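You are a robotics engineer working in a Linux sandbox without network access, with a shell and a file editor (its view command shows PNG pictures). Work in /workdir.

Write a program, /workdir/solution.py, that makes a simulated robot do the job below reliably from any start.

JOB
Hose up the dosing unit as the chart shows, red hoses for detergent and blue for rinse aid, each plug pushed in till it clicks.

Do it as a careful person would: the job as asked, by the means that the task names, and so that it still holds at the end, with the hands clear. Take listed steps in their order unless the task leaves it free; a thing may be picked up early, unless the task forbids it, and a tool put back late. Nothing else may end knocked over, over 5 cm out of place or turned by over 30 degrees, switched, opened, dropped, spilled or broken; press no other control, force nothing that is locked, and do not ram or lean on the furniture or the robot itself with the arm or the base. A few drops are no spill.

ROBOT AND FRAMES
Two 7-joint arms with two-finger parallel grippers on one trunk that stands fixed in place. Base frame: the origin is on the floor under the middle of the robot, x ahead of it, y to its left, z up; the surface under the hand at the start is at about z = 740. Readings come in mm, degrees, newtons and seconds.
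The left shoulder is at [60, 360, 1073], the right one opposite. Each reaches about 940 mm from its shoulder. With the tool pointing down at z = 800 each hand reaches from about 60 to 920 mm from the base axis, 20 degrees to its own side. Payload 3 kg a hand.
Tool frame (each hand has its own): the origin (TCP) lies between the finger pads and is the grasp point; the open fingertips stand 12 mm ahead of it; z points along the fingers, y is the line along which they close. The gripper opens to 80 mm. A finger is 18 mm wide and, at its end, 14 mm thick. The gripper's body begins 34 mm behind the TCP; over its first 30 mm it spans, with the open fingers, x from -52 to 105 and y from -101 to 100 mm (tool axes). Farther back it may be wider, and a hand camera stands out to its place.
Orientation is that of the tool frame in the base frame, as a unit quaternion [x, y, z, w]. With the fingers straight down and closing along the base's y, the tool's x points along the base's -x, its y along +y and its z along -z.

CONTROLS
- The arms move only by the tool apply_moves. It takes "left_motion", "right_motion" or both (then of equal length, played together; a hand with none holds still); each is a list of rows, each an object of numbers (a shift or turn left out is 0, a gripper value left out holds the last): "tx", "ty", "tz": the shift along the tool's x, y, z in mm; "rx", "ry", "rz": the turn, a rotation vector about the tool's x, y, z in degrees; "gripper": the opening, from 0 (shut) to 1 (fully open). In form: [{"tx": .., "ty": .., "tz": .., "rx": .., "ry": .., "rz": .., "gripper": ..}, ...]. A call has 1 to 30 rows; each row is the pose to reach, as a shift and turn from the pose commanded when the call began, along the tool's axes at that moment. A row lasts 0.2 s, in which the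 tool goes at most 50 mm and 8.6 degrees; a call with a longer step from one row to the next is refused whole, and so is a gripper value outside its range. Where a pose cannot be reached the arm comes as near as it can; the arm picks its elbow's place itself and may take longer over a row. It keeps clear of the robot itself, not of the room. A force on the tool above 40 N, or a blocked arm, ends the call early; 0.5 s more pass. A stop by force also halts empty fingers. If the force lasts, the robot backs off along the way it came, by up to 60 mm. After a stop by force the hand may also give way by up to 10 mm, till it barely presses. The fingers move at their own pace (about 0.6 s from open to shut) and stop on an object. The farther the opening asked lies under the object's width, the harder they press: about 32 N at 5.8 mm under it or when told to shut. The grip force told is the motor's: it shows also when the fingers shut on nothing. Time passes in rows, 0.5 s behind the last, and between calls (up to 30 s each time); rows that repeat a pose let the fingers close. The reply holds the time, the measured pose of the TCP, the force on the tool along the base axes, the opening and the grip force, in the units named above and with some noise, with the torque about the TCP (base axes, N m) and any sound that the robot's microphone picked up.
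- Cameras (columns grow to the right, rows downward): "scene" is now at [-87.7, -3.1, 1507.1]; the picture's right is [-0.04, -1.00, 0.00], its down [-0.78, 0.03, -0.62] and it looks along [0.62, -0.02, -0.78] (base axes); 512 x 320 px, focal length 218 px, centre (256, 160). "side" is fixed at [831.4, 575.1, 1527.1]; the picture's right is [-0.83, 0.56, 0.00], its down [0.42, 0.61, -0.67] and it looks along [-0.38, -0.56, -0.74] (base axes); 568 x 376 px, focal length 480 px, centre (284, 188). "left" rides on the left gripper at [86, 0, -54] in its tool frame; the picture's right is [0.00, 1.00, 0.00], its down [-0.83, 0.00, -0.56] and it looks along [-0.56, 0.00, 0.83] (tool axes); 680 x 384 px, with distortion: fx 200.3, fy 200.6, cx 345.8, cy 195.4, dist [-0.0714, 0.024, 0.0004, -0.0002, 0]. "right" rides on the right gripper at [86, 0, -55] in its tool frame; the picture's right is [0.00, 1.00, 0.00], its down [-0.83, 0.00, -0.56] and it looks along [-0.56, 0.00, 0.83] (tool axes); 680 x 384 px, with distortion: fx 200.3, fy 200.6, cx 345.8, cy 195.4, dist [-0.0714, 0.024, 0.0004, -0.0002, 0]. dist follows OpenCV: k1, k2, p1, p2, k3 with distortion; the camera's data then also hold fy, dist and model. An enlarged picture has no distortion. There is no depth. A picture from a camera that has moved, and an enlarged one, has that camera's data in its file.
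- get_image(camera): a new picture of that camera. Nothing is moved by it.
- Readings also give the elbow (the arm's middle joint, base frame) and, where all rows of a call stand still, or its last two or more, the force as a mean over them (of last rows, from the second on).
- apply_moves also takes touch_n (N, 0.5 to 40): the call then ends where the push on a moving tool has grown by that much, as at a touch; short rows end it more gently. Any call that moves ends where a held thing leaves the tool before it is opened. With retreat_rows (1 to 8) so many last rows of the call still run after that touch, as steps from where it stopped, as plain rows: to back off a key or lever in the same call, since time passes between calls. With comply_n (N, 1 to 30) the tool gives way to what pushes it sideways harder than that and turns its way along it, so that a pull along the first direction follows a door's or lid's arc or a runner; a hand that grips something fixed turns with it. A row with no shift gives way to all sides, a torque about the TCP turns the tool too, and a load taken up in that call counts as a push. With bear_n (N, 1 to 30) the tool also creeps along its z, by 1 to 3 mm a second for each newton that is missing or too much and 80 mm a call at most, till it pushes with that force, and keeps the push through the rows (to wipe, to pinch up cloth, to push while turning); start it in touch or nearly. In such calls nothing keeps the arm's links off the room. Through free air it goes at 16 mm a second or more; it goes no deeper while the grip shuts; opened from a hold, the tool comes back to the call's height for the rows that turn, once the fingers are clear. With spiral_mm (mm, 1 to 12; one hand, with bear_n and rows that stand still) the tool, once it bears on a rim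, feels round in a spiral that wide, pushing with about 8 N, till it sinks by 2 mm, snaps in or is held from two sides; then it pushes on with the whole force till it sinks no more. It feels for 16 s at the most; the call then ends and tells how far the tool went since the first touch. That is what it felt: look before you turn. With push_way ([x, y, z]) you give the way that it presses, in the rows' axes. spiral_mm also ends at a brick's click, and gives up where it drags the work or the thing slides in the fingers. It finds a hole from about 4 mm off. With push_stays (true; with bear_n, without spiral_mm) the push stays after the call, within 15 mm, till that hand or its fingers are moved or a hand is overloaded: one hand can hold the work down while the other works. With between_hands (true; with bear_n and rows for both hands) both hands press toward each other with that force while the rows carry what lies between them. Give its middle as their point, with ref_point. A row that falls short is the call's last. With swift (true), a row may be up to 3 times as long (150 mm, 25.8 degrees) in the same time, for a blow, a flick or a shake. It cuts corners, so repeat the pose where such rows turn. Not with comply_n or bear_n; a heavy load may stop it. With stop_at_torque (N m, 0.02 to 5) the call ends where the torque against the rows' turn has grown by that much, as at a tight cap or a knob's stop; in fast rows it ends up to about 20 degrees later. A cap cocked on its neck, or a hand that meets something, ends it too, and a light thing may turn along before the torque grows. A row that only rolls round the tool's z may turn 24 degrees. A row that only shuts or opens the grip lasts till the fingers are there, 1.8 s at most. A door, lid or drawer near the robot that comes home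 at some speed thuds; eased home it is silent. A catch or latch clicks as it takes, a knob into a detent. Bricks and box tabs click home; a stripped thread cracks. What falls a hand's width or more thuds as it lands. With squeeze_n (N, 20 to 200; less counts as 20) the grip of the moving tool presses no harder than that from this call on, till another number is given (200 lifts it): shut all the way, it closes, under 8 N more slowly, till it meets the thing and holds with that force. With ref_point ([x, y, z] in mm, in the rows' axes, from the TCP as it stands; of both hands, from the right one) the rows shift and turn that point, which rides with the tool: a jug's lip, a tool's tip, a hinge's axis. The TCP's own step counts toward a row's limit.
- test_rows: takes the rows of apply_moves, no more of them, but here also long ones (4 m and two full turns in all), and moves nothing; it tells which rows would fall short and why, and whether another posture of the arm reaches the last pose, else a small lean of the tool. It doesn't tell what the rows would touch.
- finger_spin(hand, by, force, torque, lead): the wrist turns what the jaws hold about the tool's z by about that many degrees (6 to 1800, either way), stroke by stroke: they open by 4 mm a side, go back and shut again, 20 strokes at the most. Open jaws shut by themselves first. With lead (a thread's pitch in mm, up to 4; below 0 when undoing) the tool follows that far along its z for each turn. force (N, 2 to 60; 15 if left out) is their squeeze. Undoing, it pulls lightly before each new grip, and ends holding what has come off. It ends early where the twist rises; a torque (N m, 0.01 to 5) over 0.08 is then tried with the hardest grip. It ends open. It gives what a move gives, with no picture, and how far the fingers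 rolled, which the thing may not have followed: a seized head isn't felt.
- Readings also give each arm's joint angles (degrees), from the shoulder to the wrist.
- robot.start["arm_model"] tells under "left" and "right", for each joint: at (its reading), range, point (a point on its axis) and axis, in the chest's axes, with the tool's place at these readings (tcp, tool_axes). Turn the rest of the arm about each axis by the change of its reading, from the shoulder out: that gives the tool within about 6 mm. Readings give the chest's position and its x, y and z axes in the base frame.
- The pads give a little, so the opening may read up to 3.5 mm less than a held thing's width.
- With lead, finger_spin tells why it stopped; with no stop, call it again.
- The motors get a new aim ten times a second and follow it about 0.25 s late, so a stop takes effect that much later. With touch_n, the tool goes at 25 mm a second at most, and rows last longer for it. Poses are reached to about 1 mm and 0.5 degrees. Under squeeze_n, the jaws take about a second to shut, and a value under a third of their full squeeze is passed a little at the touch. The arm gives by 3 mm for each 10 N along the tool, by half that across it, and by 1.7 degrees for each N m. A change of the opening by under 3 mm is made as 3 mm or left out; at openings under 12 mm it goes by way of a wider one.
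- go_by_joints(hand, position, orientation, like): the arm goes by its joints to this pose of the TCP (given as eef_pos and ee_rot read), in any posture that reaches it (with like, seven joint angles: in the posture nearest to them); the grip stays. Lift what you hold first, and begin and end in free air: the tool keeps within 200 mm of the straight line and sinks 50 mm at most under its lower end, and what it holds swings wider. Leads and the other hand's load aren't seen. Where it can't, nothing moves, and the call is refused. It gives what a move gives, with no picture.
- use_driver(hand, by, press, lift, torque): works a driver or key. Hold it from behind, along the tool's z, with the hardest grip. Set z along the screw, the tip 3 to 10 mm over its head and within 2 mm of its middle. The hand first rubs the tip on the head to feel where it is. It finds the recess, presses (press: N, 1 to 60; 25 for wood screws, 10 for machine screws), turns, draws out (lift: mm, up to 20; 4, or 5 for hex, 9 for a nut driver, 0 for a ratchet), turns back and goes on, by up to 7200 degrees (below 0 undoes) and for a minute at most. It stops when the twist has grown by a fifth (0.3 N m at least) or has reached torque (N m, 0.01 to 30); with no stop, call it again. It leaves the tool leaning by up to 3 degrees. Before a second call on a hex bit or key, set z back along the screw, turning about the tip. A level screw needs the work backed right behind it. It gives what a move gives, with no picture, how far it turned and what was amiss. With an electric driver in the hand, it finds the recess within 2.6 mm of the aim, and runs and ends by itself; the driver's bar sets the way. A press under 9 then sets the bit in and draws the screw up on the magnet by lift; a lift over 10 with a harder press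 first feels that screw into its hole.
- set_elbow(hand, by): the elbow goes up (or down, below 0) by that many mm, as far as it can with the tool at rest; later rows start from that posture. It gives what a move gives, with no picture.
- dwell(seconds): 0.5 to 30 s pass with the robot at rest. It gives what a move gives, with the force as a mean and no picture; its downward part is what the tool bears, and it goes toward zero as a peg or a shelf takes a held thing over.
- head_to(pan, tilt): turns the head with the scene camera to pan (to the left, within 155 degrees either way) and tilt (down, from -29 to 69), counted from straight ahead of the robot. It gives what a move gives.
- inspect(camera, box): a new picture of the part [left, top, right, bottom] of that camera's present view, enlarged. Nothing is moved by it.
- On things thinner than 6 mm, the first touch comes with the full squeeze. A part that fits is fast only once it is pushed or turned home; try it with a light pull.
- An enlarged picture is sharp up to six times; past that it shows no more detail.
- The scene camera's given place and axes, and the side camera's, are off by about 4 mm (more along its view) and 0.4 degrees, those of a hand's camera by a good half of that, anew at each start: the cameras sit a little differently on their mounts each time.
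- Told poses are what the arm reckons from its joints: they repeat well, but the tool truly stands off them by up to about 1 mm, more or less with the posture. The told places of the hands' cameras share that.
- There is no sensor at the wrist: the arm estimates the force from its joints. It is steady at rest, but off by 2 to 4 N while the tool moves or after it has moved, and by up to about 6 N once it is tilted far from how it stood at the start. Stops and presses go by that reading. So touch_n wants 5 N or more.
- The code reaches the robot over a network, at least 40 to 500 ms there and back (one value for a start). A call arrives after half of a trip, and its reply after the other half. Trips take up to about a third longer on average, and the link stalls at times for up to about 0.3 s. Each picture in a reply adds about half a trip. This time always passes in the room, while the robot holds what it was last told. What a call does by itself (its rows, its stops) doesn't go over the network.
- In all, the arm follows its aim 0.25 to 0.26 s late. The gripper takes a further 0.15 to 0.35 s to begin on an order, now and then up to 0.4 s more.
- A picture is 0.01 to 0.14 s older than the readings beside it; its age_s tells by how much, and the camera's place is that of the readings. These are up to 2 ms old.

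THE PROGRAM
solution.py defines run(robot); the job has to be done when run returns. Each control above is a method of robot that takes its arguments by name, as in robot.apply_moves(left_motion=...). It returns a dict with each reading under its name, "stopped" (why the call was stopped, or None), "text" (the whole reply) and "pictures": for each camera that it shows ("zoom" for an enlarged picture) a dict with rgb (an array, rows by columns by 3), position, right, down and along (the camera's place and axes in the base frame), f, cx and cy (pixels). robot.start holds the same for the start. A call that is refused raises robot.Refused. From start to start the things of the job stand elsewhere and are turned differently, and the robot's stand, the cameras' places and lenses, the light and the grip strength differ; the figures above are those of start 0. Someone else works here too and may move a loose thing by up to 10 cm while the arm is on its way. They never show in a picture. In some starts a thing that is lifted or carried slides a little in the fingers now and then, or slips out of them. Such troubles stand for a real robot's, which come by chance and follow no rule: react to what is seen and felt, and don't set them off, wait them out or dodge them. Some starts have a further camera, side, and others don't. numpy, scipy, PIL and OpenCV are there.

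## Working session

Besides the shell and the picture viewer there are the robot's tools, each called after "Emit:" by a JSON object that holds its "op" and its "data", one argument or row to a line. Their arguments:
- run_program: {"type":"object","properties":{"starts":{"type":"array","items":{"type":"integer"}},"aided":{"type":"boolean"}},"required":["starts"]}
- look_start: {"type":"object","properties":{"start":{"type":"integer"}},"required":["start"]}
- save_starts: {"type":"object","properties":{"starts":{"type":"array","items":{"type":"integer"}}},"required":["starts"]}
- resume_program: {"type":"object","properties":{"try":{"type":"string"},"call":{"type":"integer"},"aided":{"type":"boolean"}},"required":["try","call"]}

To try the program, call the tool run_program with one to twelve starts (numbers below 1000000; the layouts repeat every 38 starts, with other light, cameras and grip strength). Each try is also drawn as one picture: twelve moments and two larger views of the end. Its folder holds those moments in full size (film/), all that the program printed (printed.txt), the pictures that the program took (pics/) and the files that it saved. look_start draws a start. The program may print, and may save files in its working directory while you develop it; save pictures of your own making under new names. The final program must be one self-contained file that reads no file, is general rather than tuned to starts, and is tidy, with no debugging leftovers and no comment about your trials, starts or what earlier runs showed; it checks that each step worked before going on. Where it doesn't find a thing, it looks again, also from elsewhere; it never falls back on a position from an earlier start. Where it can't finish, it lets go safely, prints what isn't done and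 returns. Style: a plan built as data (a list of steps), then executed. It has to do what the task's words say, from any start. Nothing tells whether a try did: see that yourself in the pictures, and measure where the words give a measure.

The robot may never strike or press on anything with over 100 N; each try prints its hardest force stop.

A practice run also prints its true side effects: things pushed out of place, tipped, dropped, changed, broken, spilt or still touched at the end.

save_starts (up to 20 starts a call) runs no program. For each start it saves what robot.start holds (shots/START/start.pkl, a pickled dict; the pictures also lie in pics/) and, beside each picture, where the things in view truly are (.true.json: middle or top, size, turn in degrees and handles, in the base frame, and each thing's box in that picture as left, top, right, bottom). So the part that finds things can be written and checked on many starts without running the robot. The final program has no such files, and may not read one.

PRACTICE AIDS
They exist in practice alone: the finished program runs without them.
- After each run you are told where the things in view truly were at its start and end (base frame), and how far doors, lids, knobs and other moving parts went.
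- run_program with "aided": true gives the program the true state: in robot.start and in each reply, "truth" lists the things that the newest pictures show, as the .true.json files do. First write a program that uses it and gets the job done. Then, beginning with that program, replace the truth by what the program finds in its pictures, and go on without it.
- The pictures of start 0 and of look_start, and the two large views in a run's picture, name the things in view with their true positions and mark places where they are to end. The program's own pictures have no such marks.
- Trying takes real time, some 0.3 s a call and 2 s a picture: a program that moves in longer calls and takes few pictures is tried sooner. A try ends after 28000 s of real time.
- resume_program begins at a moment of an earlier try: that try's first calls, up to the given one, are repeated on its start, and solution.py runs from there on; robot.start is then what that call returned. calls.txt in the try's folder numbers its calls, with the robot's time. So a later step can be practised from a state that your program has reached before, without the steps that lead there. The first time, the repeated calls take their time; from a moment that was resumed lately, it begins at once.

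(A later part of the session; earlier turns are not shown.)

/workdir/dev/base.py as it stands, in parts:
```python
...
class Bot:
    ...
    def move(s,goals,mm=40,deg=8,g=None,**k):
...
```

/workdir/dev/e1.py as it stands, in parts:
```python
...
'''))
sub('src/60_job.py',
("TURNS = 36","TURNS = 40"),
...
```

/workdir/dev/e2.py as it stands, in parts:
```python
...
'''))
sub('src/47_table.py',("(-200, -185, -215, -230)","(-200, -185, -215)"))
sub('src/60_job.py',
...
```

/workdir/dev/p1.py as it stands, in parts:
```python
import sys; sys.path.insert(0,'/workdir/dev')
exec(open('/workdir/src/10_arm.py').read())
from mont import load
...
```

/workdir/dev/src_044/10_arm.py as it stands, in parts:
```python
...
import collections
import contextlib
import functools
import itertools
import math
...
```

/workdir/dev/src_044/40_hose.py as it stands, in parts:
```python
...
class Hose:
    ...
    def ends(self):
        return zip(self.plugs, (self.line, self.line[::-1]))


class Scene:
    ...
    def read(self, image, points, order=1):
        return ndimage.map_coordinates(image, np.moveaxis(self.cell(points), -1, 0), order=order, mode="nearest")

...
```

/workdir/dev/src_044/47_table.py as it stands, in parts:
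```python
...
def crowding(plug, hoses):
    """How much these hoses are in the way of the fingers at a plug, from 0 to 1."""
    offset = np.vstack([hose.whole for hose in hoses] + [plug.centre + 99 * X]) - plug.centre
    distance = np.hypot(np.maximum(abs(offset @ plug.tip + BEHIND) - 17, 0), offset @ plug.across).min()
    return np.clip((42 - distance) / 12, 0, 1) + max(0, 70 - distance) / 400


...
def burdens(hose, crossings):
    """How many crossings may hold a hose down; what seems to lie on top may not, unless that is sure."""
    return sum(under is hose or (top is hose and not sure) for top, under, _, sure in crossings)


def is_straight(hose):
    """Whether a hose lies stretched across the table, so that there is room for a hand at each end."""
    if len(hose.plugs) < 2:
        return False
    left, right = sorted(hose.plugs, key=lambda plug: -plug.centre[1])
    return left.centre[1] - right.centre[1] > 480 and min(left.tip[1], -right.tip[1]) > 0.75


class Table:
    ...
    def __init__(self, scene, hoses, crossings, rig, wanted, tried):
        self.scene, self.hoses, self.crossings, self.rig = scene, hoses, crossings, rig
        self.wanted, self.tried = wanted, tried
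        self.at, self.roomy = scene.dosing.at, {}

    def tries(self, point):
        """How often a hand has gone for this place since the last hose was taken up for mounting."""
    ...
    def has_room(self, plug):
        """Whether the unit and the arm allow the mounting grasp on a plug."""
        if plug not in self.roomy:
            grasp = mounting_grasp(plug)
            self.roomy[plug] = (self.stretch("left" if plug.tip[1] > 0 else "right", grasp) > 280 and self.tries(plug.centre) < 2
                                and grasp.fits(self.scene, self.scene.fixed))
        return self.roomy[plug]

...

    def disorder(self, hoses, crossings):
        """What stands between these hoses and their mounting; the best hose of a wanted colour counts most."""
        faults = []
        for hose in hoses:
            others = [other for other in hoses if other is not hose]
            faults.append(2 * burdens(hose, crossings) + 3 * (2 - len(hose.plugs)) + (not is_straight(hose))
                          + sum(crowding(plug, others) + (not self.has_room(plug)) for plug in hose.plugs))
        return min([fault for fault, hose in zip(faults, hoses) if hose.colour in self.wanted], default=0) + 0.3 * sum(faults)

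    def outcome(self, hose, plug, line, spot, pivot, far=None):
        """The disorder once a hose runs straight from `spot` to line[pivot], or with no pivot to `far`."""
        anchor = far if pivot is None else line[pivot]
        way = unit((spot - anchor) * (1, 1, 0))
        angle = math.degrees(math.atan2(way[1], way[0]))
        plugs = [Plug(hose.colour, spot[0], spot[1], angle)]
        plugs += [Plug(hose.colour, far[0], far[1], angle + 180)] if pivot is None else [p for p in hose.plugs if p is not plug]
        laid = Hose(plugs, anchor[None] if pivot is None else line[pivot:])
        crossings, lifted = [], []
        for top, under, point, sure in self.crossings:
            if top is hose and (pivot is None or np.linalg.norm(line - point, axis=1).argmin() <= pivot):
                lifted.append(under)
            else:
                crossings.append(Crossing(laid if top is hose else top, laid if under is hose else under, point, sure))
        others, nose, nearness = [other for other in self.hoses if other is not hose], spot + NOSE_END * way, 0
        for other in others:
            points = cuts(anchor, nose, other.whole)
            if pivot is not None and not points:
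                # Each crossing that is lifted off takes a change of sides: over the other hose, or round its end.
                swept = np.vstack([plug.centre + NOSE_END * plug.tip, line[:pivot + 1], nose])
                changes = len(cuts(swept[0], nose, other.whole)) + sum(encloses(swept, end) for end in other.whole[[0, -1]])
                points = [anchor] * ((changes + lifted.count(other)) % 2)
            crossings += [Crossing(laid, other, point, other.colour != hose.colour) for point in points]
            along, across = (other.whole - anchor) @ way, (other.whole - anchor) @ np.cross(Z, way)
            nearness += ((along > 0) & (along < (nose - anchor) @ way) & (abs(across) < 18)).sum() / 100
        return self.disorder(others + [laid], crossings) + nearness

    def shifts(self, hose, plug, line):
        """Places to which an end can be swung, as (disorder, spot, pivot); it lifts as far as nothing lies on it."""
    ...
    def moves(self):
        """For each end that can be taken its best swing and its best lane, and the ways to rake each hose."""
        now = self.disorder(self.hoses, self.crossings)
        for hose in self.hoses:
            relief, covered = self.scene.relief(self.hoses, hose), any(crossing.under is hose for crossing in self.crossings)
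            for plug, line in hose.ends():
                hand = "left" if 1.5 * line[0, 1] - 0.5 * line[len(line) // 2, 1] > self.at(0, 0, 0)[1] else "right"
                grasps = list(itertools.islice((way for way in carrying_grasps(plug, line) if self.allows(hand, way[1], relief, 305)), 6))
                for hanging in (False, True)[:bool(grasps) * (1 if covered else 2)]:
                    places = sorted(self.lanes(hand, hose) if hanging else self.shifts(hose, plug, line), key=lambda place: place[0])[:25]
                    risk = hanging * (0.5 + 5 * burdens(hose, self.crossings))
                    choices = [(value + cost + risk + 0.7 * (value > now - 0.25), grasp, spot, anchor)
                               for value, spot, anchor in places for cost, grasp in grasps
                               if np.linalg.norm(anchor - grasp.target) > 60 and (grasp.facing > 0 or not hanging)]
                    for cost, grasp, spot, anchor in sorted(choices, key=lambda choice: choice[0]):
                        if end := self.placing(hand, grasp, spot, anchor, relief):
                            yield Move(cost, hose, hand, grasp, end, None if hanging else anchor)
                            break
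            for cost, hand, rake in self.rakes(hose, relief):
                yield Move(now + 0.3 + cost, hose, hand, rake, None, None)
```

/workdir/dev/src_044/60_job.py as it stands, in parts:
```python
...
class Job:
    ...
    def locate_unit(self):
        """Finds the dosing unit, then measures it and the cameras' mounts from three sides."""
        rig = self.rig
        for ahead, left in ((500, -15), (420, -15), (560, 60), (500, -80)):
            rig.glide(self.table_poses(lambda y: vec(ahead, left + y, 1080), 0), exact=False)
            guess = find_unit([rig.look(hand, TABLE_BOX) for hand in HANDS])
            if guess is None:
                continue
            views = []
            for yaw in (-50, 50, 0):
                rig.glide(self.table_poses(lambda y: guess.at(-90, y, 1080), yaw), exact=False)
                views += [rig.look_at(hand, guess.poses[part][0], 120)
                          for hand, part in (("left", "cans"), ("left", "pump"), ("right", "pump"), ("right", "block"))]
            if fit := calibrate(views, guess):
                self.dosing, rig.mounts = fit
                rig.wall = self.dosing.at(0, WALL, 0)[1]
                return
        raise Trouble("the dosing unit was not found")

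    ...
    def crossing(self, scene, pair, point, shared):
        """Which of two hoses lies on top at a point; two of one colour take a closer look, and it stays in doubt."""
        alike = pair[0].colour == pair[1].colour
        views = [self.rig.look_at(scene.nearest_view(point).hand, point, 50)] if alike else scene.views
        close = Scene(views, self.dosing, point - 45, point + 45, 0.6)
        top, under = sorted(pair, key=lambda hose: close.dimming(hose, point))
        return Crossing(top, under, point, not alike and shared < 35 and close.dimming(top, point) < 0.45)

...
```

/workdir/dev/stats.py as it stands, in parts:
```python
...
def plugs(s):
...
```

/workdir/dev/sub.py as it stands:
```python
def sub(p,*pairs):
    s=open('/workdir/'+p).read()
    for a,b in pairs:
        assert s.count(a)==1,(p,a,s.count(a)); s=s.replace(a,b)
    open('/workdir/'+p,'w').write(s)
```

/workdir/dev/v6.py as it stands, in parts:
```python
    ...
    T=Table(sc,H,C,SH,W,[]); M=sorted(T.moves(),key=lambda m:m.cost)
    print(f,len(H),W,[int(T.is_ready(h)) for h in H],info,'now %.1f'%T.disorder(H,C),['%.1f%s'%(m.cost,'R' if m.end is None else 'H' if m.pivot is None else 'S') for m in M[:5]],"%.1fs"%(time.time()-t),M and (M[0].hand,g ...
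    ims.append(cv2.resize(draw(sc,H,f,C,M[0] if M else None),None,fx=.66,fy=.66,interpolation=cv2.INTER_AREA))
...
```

View /workdir/view/a.png

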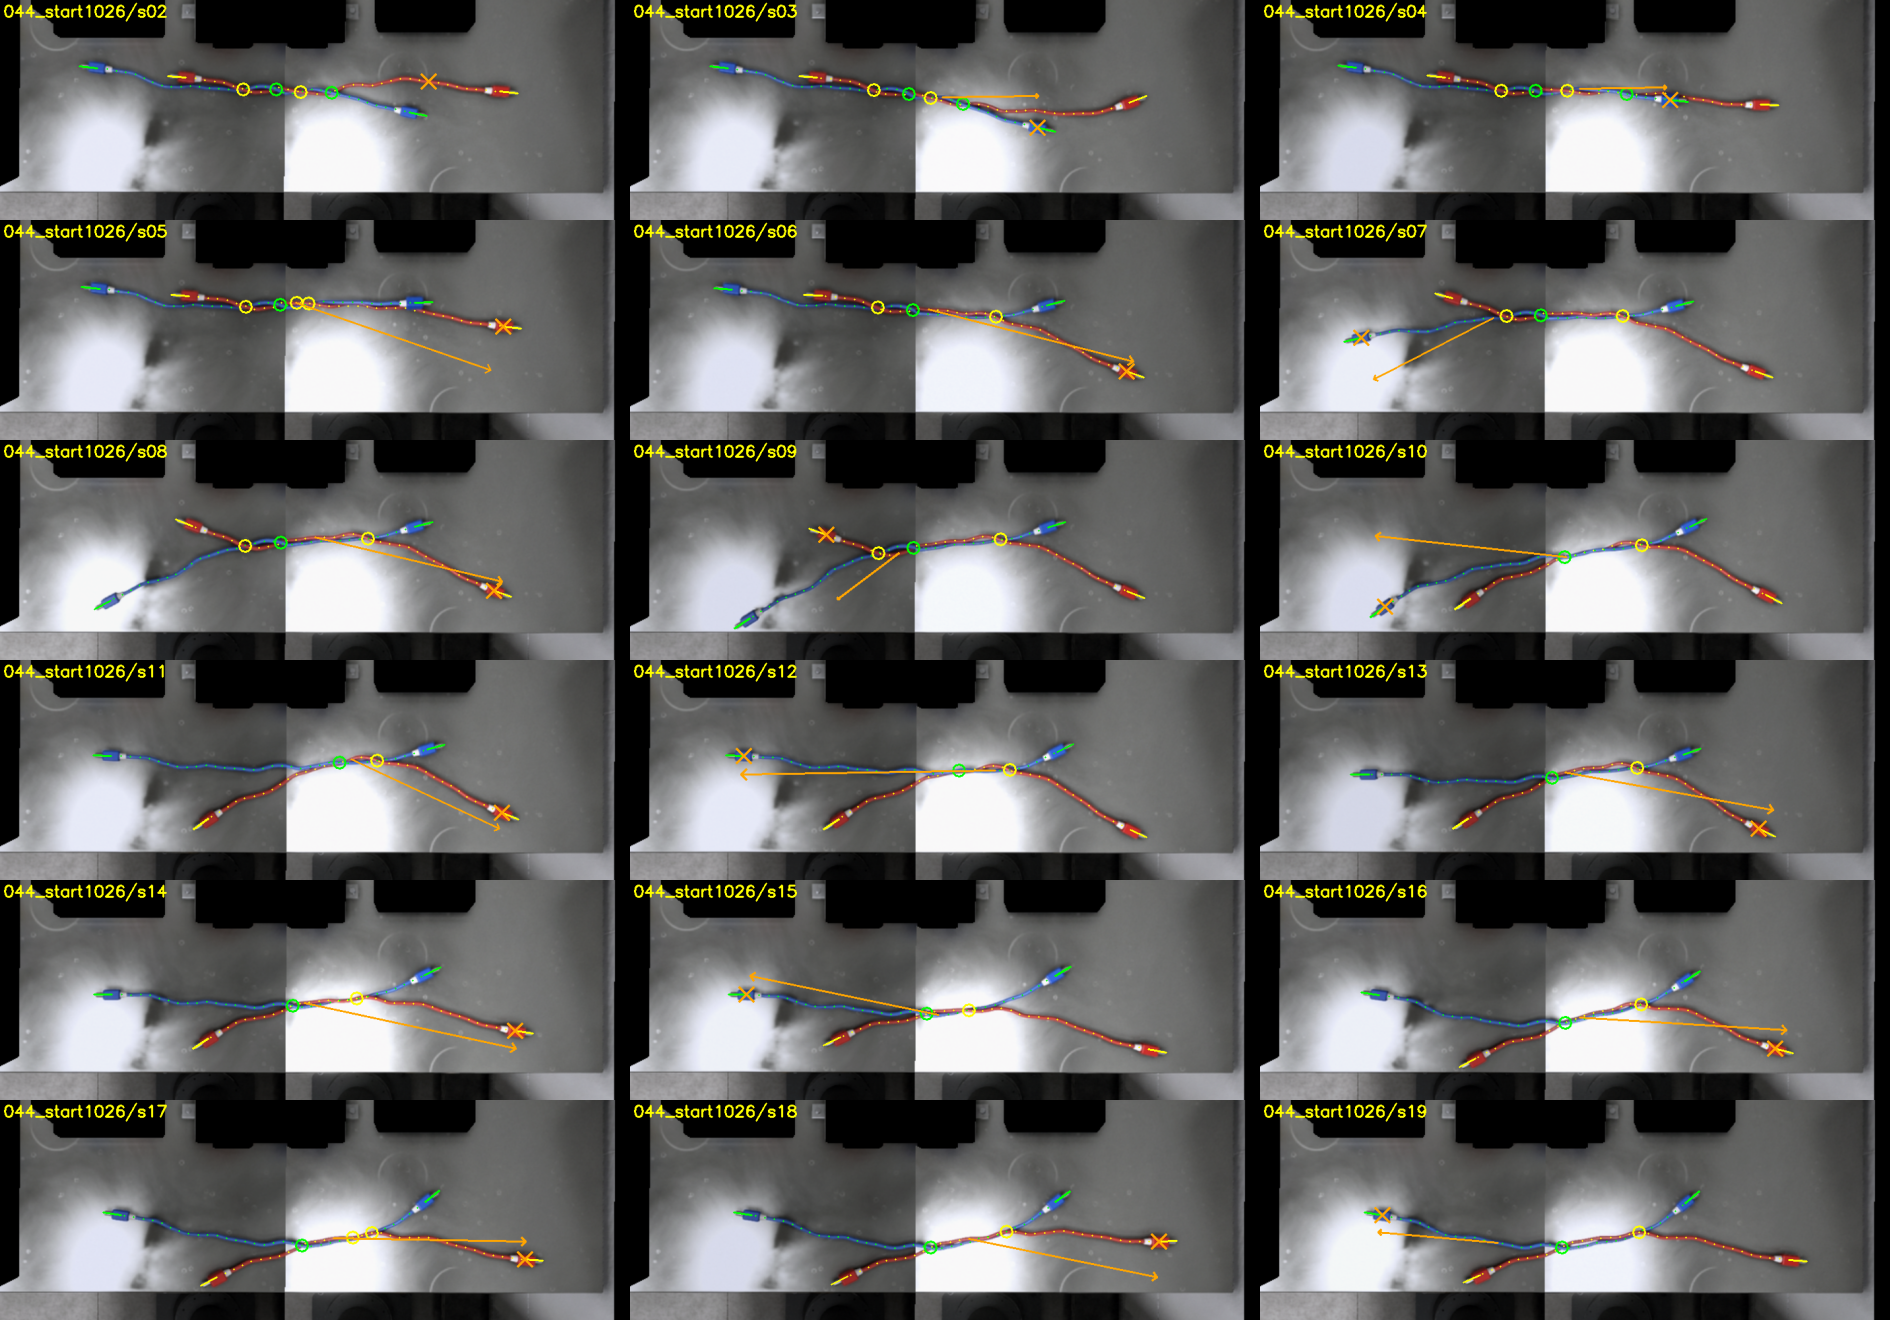

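```bash
cd /workdir && python - <<'E'
exec(open('dev/sub.py').read())
sub('src/10_arm.py',("import contextlib\n","import contextlib\nimport copy\n"))
sub('src/47_table.py',
('''        self.at, self.roomy = scene.dosing.at, {}
''','''        self.at, self.roomy = scene.dosing.at, {}
        self.looks_ahead = all(burdens(hose, crossings) for hose in hoses if hose.colour in wanted)
'''),
('''    def disorder(self, hoses, crossings):
        """What stands between these hoses and their mounting; the best hose of a wanted colour counts most."""
        faults = []
        for hose in hoses:
            others = [other for other in hoses if other is not hose]
            faults.append(2 * burdens(hose, crossings) + 3 * (2 - len(hose.plugs)) + (not is_straight(hose))
                          + sum(crowding(plug, others) + (not self.has_room(plug)) for plug in hose.plugs))
        return min([fault for fault, hose in zip(faults, hoses) if hose.colour in self.wanted], default=0) + 0.3 * sum(faults)
''','''    def disorder(self):
        """What stands between the hoses and their mounting; the best hose of a wanted colour counts most."""
        faults = []
        for hose in self.hoses:
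            others = [other for other in self.hoses if other is not hose]
            faults.append(2 * burdens(hose, self.crossings) + 3 * (2 - len(hose.plugs)) + (not is_straight(hose))
                          + sum(crowding(plug, others) + (not self.has_room(plug)) for plug in hose.plugs))
        return min([fault for fault, hose in zip(faults, self.hoses) if hose.colour in self.wanted], default=0) + 0.3 * sum(faults)

    def prospect(self, others, laid, crossings):
        """The disorder after a move. In a twist the next move counts too, since an end may only make way for one that lies on it."""
        table = copy.copy(self)
        table.hoses, table.crossings, table.looks_ahead = others + [laid], crossings, False
        tops = {crossing.top for crossing in crossings if crossing.under is laid and self.looks_ahead}
        values = [table.disorder()] + [shift[0] for top in tops for plug, line in top.ends() if plug.tip @ laid.plugs[0].tip > 0
                                       for shift in table.shifts(top, plug, line)]
        return (values[0] + min(values)) / 2
'''),
("        return self.disorder(others + [laid], crossings) + nearness\n","        return self.prospect(others, laid, crossings) + nearness\n"),
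("        now = self.disorder(self.hoses, self.crossings)\n","        now = self.disorder()\n"))
sub('src/60_job.py',("((500, -15), (420, -15), (560, 60), (500, -80))","((540, -15), (590, -15), (440, -15), (540, 60), (540, -80))"))
sub('dev/v6.py',("T.disorder(H,C)","T.disorder()"))
E
./mk.sh final; python dev/v6.py $(for i in 03 05 06 07 08 09 10 11 12 13 14 15 16 17 19 25 32 40; do echo 044_start1026/s$i; done) | sed -E 's/\[.blue.*now//' | cut -c14-120
```

```text
/s03 2  9.8 ['7.3S', '8.6S', '10.4R', '10.4R', '10.4R'] 1.2s ('right', (0, 12, 1, 0, 0, 0))
/s05 2  8.1 ['7.3S', '8.5R', '8.5R', '8.6R', '8.6R'] 1.1s ('right', (0, 0, 1, 0, 0, 0))
/s06 2  7.5 ['8.0S', '8.1R', '8.1R', '8.1R', '8.1R'] 1.7s ('right', (0, 0, 1, 0, 0, 0))
/s07 2  7.2 ['5.1S', '7.6S', '7.7R', '7.7R', '7.8R'] 2.0s ('left', (0, 0, 1, 0, 0, 0))
/s08 2  6.2 ['5.1S', '5.9S'] 1.3s ('left', (0, 0, 1, 0, 0, 0))
/s09 2  5.8 ['3.9S', '4.8S', '6.3S'] 1.5s ('left', (20, -12, 1, 0, 0, 0))
/s10 2  4.8 ['3.6S', '5.3S', '5.6S'] 1.7s ('left', (0, 0, 1, 0, 0, 0))
/s11 2  3.5 ['4.0S', '4.1S', '4.2S'] 2.0s ('left', (0, 0, 1, 0, 0, 0))
/s12 2  4.1 ['3.7S', '4.6S', '5.6S'] 2.9s ('left', (0, 0, 1, 0, 0, 0))
/s13 2  3.6 ['4.1S', '4.1S', '4.3S'] 2.0s ('right', (0, 0, 1, 0, 0, 0))
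/s14 2  4.6 ['3.4S', '3.9S', '5.3S', '5.5S'] 1.9s ('right', (0, 0, 1, 0, 0, 0))
/s15 2  3.4 ['3.0S', '4.1S', '4.1S', '4.1S'] 1.9s ('left', (0, 0, 1, 0, 0, 0))
/s16 2  3.6 ['4.1S', '4.3S', '5.0S'] 1.7s ('right', (0, 0, 1, 0, 0, 0))
/s17 2  3.9 ['3.4S', '4.6S', '4.6S', '5.3S'] 2.0s ('right', (0, 0, 1, 0, 0, 0))
/s19 2  3.4 ['4.1S', '4.1S', '4.4S'] 1.9s ('left', (0, 0, 1, 0, 0, 0))
/s25 2  4.2 ['3.3S', '4.8S', '4.9S'] 1.8s ('left', (0, 0, 1, 0, 0, 0))
/s32 2  3.7 ['3.4S', '4.4S', '4.5S', '4.9S'] 1.7s ('left', (20, 0, 1, 0, 0, 0))
/s40 2  4.2 ['3.5S', '3.7S', '5.0S'] 1.6s ('left', (20, 0, 1, 0, 0, 0))
```

View /workdir/view/a.png

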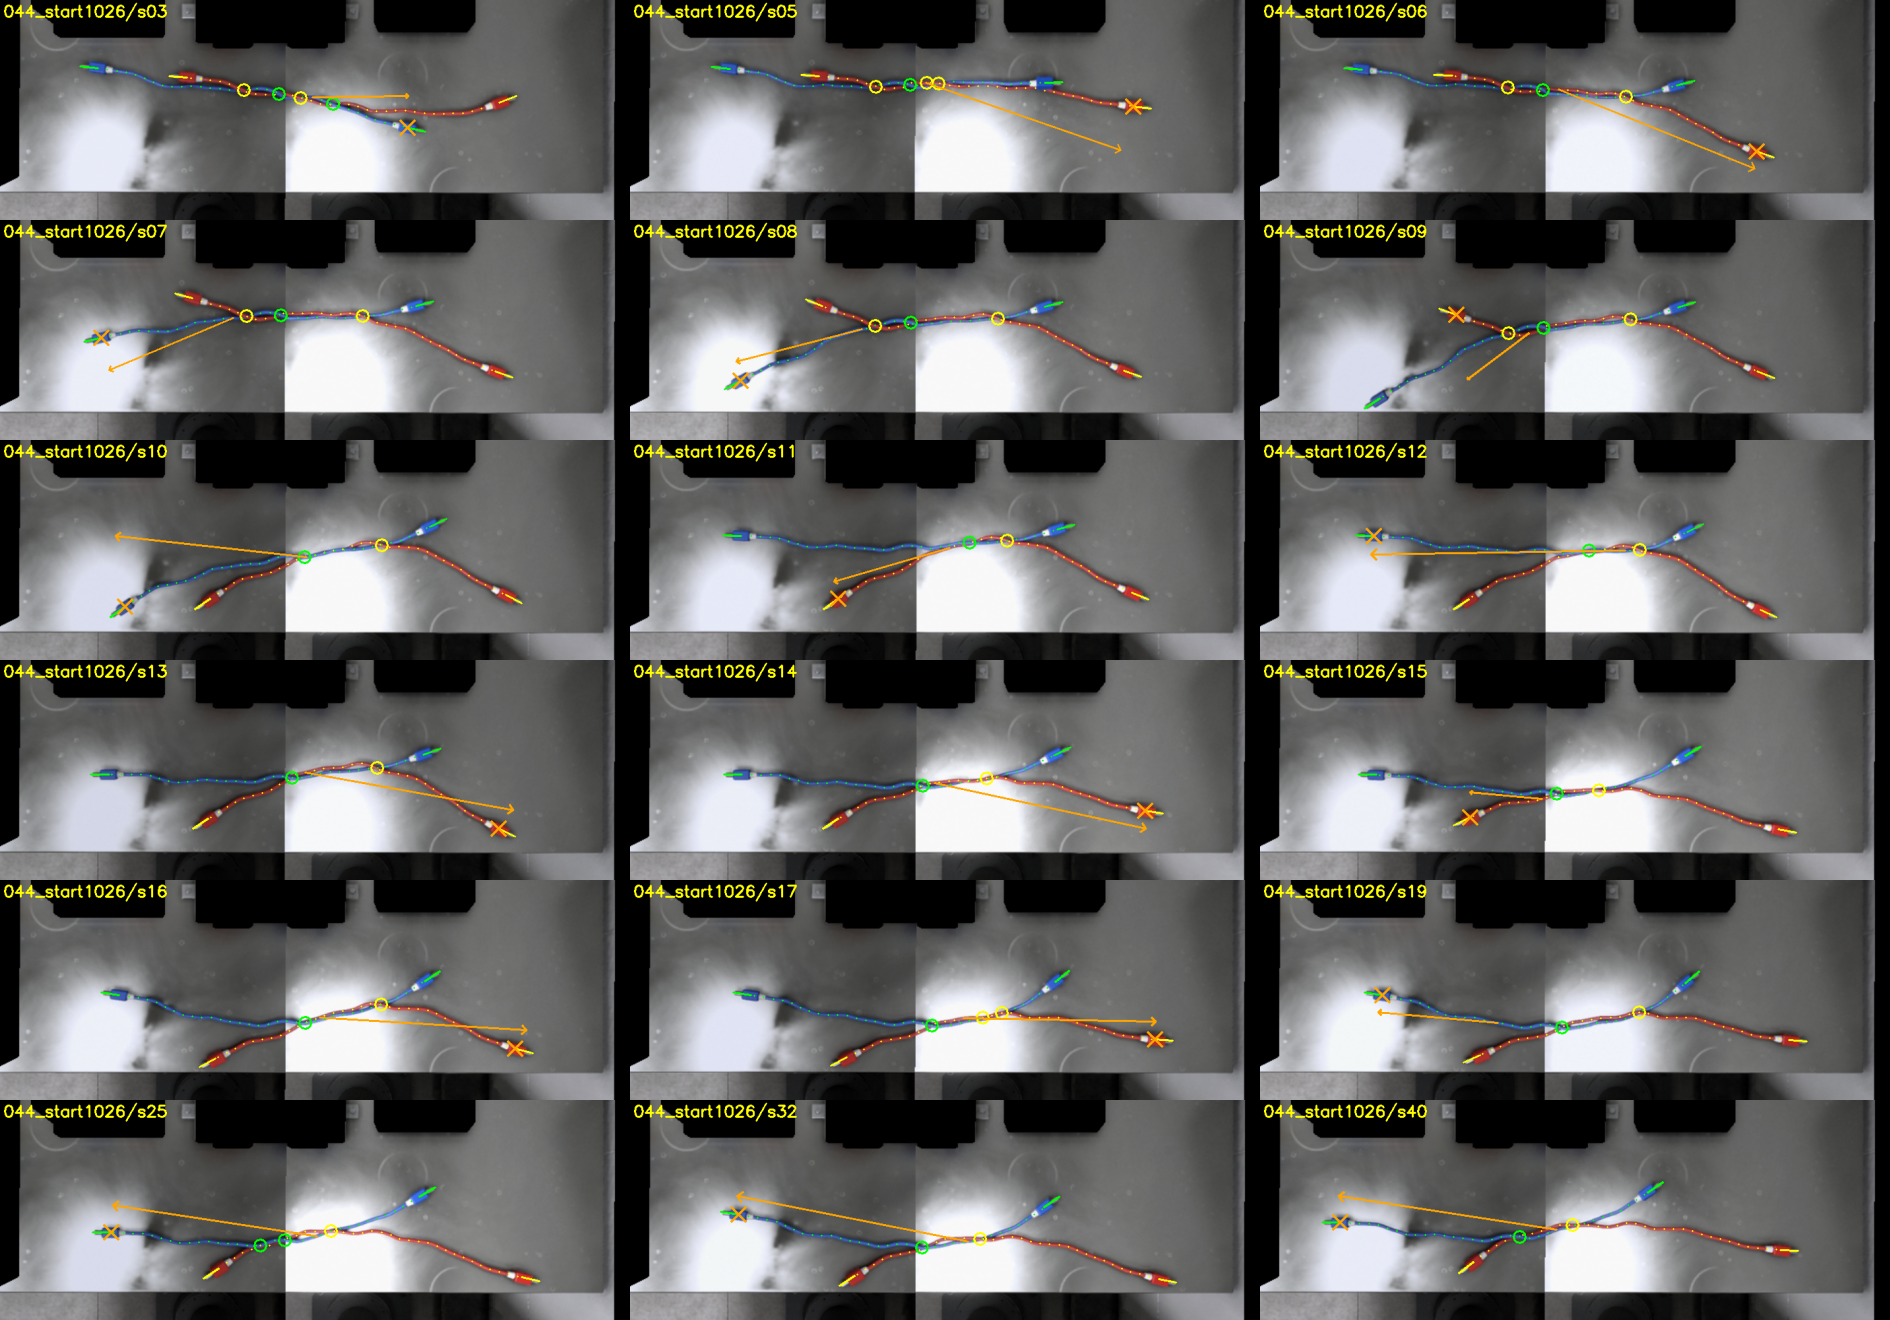

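```bash
cd /workdir && ls && wc -l src/* solution.py && diff -r dev/src_044 src
```

```text
__pycache__
dev
mk.sh
pics
runs
shots
solution.py
src
start0
view
   116 src/10_arm.py
    54 src/20_see.py
   129 src/30_unit.py
   247 src/40_hose.py
    80 src/45_grasp.py
    38 src/46_grip.py
   171 src/47_table.py
   151 src/50_rig.py
   415 src/60_job.py
  1407 solution.py
  2808 total
diff -r dev/src_044/10_arm.py src/10_arm.py
7a8
> import copy
diff -r dev/src_044/47_table.py src/47_table.py
39a40
>         self.looks_ahead = all(burdens(hose, crossings) for hose in hoses if hose.colour in wanted)
65,66c66,67
<     def disorder(self, hoses, crossings):
<         """What stands between these hoses and their mounting; the best hose of a wanted colour counts most."""
---
>     def disorder(self):
>         """What stands between the hoses and their mounting; the best hose of a wanted colour counts most."""
68,70c69,71
<         for hose in hoses:
<             others = [other for other in hoses if other is not hose]
<             faults.append(2 * burdens(hose, crossings) + 3 * (2 - len(hose.plugs)) + (not is_straight(hose))
---
>         for hose in self.hoses:
>             others = [other for other in self.hoses if other is not hose]
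>             faults.append(2 * burdens(hose, self.crossings) + 3 * (2 - len(hose.plugs)) + (not is_straight(hose))
72c73,82
<         return min([fault for fault, hose in zip(faults, hoses) if hose.colour in self.wanted], default=0) + 0.3 * sum(faults)
---
>         return min([fault for fault, hose in zip(faults, self.hoses) if hose.colour in self.wanted], default=0) + 0.3 * sum(faults)
> 
>     def prospect(self, others, laid, crossings):
>         """The disorder after a move. In a twist the next move counts too, since an end may only make way for one that lies on it."""
>         table = copy.copy(self)
>         table.hoses, table.crossings, table.looks_ahead = others + [laid], crossings, False
>         tops = {crossing.top for crossing in crossings if crossing.under is laid and self.looks_ahead}
>         values = [table.disorder()] + [shift[0] for top in tops for plug, line in top.ends() if plug.tip @ laid.plugs[0].tip > 0
>                                        for shift in table.shifts(top, plug, line)]
>         return (values[0] + min(values)) / 2
99c109
<         return self.disorder(others + [laid], crossings) + nearness
---
>         return self.prospect(others, laid, crossings) + nearness
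144c154
<         now = self.disorder(self.hoses, self.crossings)
---
>         now = self.disorder()
diff -r dev/src_044/60_job.py src/60_job.py
34c34
<         for ahead, left in ((500, -15), (420, -15), (560, 60), (500, -80)):
---
>         for ahead, left in ((540, -15), (590, -15), (440, -15), (540, 60), (540, -80)):
```

```bash
cd /workdir && cat src/47_table.py
```

```text
SPAN = HOSE_LENGTH + 45
# Where each hand may lay its end of a hose that it lets down from hanging, to the left of the pump.
LANE_ENDS = {"left": (340, 360, 320), "right": (-290, -260, -320, -350)}

Crossing = collections.namedtuple("Crossing", "top under point sure")
Move = collections.namedtuple("Move", "cost hose hand grasp end pivot")


def crowding(plug, hoses):
    """How much these hoses are in the way of the fingers at a plug, from 0 to 1."""
    offset = np.vstack([hose.whole for hose in hoses] + [plug.centre + 99 * X]) - plug.centre
    distance = np.hypot(np.maximum(abs(offset @ plug.tip + BEHIND) - 17, 0), offset @ plug.across).min()
    return np.clip((42 - distance) / 12, 0, 1) + max(0, 70 - distance) / 400


def encloses(outline, point):
    return cv2.pointPolygonTest(outline[:, :2].astype(np.float32), point[:2].tolist(), False) > 0


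def burdens(hose, crossings):
    """How many crossings may hold a hose down; what seems to lie on top may not, unless that is sure."""
    return sum(under is hose or (top is hose and not sure) for top, under, _, sure in crossings)


def is_straight(hose):
    """Whether a hose lies stretched across the table, so that there is room for a hand at each end."""
    if len(hose.plugs) < 2:
        return False
    left, right = sorted(hose.plugs, key=lambda plug: -plug.centre[1])
    return left.centre[1] - right.centre[1] > 480 and min(left.tip[1], -right.tip[1]) > 0.75


class Table:
    """The loose hoses and how they cross, and the moves that would bring one of them closer to being mounted."""

    def __init__(self, scene, hoses, crossings, rig, wanted, tried):
        self.scene, self.hoses, self.crossings, self.rig = scene, hoses, crossings, rig
        self.wanted, self.tried = wanted, tried
        self.at, self.roomy = scene.dosing.at, {}
        self.looks_ahead = all(burdens(hose, crossings) for hose in hoses if hose.colour in wanted)

    def tries(self, point):
        """How often a hand has gone for this place since the last hose was taken up for mounting."""
        return sum(np.linalg.norm(point - earlier) < 20 for earlier in self.tried)

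    def stretch(self, hand, grasp):
        """How far the wrist stays from the shoulder at a grasp and just above it; the arm cannot fold much."""
        return np.linalg.norm(self.rig.arms[hand].wrist(grasp.place + 25 * Z, grasp.rot))

    def allows(self, hand, grasp, relief, least_stretch):
        """Whether an arm can bring its hand down at ease for a grasp, without touching anything else."""
        return self.stretch(hand, grasp) > least_stretch and grasp.fits(self.scene, relief) and self.rig.is_easy(hand, grasp.place, grasp.rot)

    def has_room(self, plug):
        """Whether the unit and the arm allow the mounting grasp on a plug."""
        if plug not in self.roomy:
            grasp = mounting_grasp(plug)
            self.roomy[plug] = (self.stretch("left" if plug.tip[1] > 0 else "right", grasp) > 280 and self.tries(plug.centre) < 2
                                and grasp.fits(self.scene, self.scene.fixed))
        return self.roomy[plug]

    def is_ready(self, hose):
        return (is_straight(hose) and not burdens(hose, self.crossings)
                and all(self.has_room(plug) and mounting_grasp(plug).fits(self.scene, self.scene.relief(self.hoses, plug)) for plug in hose.plugs))

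    def disorder(self):
        """What stands between the hoses and their mounting; the best hose of a wanted colour counts most."""
        faults = []
        for hose in self.hoses:
            others = [other for other in self.hoses if other is not hose]
            faults.append(2 * burdens(hose, self.crossings) + 3 * (2 - len(hose.plugs)) + (not is_straight(hose))
                          + sum(crowding(plug, others) + (not self.has_room(plug)) for plug in hose.plugs))
        return min([fault for fault, hose in zip(faults, self.hoses) if hose.colour in self.wanted], default=0) + 0.3 * sum(faults)

    def prospect(self, others, laid, crossings):
        """The disorder after a move. In a twist the next move counts too, since an end may only make way for one that lies on it."""
        table = copy.copy(self)
        table.hoses, table.crossings, table.looks_ahead = others + [laid], crossings, False
        tops = {crossing.top for crossing in crossings if crossing.under is laid and self.looks_ahead}
        values = [table.disorder()] + [shift[0] for top in tops for plug, line in top.ends() if plug.tip @ laid.plugs[0].tip > 0
                                       for shift in table.shifts(top, plug, line)]
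        return (values[0] + min(values)) / 2

    def outcome(self, hose, plug, line, spot, pivot, far=None):
        """The disorder once a hose runs straight from `spot` to line[pivot], or with no pivot to `far`."""
        anchor = far if pivot is None else line[pivot]
        way = unit((spot - anchor) * (1, 1, 0))
        angle = math.degrees(math.atan2(way[1], way[0]))
        plugs = [Plug(hose.colour, spot[0], spot[1], angle)]
        plugs += [Plug(hose.colour, far[0], far[1], angle + 180)] if pivot is None else [p for p in hose.plugs if p is not plug]
        laid = Hose(plugs, anchor[None] if pivot is None else line[pivot:])
        crossings, lifted = [], []
        for top, under, point, sure in self.crossings:
            if top is hose and (pivot is None or np.linalg.norm(line - point, axis=1).argmin() <= pivot):
                lifted.append(under)
            else:
                crossings.append(Crossing(laid if top is hose else top, laid if under is hose else under, point, sure))
        others, nose, nearness = [other for other in self.hoses if other is not hose], spot + NOSE_END * way, 0
        for other in others:
            points = cuts(anchor, nose, other.whole)
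            if pivot is not None and not points:
                # Each crossing that is lifted off takes a change of sides: over the other hose, or round its end.
                swept = np.vstack([plug.centre + NOSE_END * plug.tip, line[:pivot + 1], nose])
                changes = len(cuts(swept[0], nose, other.whole)) + sum(encloses(swept, end) for end in other.whole[[0, -1]])
                points = [anchor] * ((changes + lifted.count(other)) % 2)
            crossings += [Crossing(laid, other, point, other.colour != hose.colour) for point in points]
            along, across = (other.whole - anchor) @ way, (other.whole - anchor) @ np.cross(Z, way)
            nearness += ((along > 0) & (along < (nose - anchor) @ way) & (abs(across) < 18)).sum() / 100
        return self.prospect(others, laid, crossings) + nearness

    def shifts(self, hose, plug, line):
        """Places to which an end can be swung, as (disorder, spot, pivot); it lifts as far as nothing lies on it."""
        free = min([len(line) - 6] + [np.linalg.norm(line - point, axis=1).argmin() for _, under, point, _ in self.crossings if under is hose]) - 3
        for pivot in {min(free, most) for most in (60, 40, 25) if free >= 10}:
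            length = STRIDE * pivot
            for x in range(-275, -124, 15):
                ahead = self.at(x, 0, 0)[0] - line[pivot, 0]
                if abs(ahead) < 0.65 * length:
                    spot = line[pivot] + vec(ahead, math.copysign(math.sqrt(length ** 2 - ahead ** 2), line[0, 1] - line[pivot, 1]), 0)
                    if np.linalg.norm(spot - line[0]) > 20 and -430 < (spot - self.at(0, 0, 0))[1] < 400:
                        yield self.outcome(hose, plug, line, spot, pivot) + max(0, -240 - x) / 150, spot, line[pivot]

    def lanes(self, hand, hose):
        """Lanes along which a hand can let a hanging hose down, as (disorder, spot, far end)."""
        for y, near, far in itertools.product(LANE_ENDS[hand], range(-250, -169, 20), (-200, -185, -215)):
            spot, tail = self.at(near, y, HOSE_Z), self.at(far, y - SIDE[hand] * SPAN, HOSE_Z)
            bias = abs(near + 195) / 400 + abs(far + 200) / 150 + abs(y - LANE_ENDS[hand][0]) / 1000
            yield self.outcome(hose, None, None, spot, None, tail) + bias, spot, tail

    def placing(self, hand, grasp, spot, anchor, relief):
        """The grasp as it is once its end of the hose lies at `spot`; None where the hand cannot put it so."""
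        way = unit((spot - anchor) * (1, 1, 0))
        end = grasp.moved(spot - grasp.beyond * way, way)
        return end if self.allows(hand, end, np.where(relief < TABLE + 7, TABLE, relief), 310) else None

    def best_lane(self, hand, hose, grasp):
        """Where to lay a held hose back, as (spot, far end); if it can be, where the fingers have room to open."""
        relief = ndimage.maximum_filter(self.scene.relief(self.hoses, hose), 7)
        lanes = [lane[1:] for lane in sorted(self.lanes(hand, hose), key=lambda lane: lane[0])]
        return next((lane for lane in lanes if self.placing(hand, grasp, *lane, relief)), lanes[0])

    def rakes(self, hose, relief):
        """The ways to draw a hose away from the unit, as (cost, hand, rake); only the farther arm can fold enough for it."""
        line = hose.line
        for i, lean, yaw in itertools.product(range(4, len(line) - 4, 2), (15, 25, 29), (0, 15, -15)):
            rake = Rake(hose.colour, line[i], unit(line[i - 2] - line[i + 2]), lean, yaw)
            behind, left, _ = rake.target - self.at(0, 0, 0)
            if abs(rake.tip[1]) > 0.8 and behind > -130 and abs(left) < 300 and rake.fits(self.scene, relief):
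                cost = abs(min(i, len(line) - i) - 7) / 50 + (lean + abs(yaw)) / 250 + (left > 0) / 5 + max(0, abs(left) - 265) / 100
                yield cost, "right" if left > 0 else "left", rake

    def moves(self):
        """For each end that can be taken its best swing and its best lane, and the ways to rake each hose."""
        now = self.disorder()
        for hose in self.hoses:
            relief, covered = self.scene.relief(self.hoses, hose), any(crossing.under is hose for crossing in self.crossings)
            for plug, line in hose.ends():
                hand = "left" if 1.5 * line[0, 1] - 0.5 * line[len(line) // 2, 1] > self.at(0, 0, 0)[1] else "right"
                grasps = list(itertools.islice((way for way in carrying_grasps(plug, line) if self.allows(hand, way[1], relief, 305)), 6))
                for hanging in (False, True)[:bool(grasps) * (1 if covered else 2)]:
                    places = sorted(self.lanes(hand, hose) if hanging else self.shifts(hose, plug, line), key=lambda place: place[0])[:25]
                    risk = hanging * (0.5 + 5 * burdens(hose, self.crossings))
                    choices = [(value + cost + risk + 0.7 * (value > now - 0.25), grasp, spot, anchor)
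                               for value, spot, anchor in places for cost, grasp in grasps
                               if np.linalg.norm(anchor - grasp.target) > 60 and (grasp.facing > 0 or not hanging)]
                    for cost, grasp, spot, anchor in sorted(choices, key=lambda choice: choice[0]):
                        if end := self.placing(hand, grasp, spot, anchor, relief):
                            yield Move(cost, hose, hand, grasp, end, None if hanging else anchor)
                            break
            for cost, hand, rake in self.rakes(hose, relief):
                yield Move(now + 0.3 + cost, hose, hand, rake, None, None)
```

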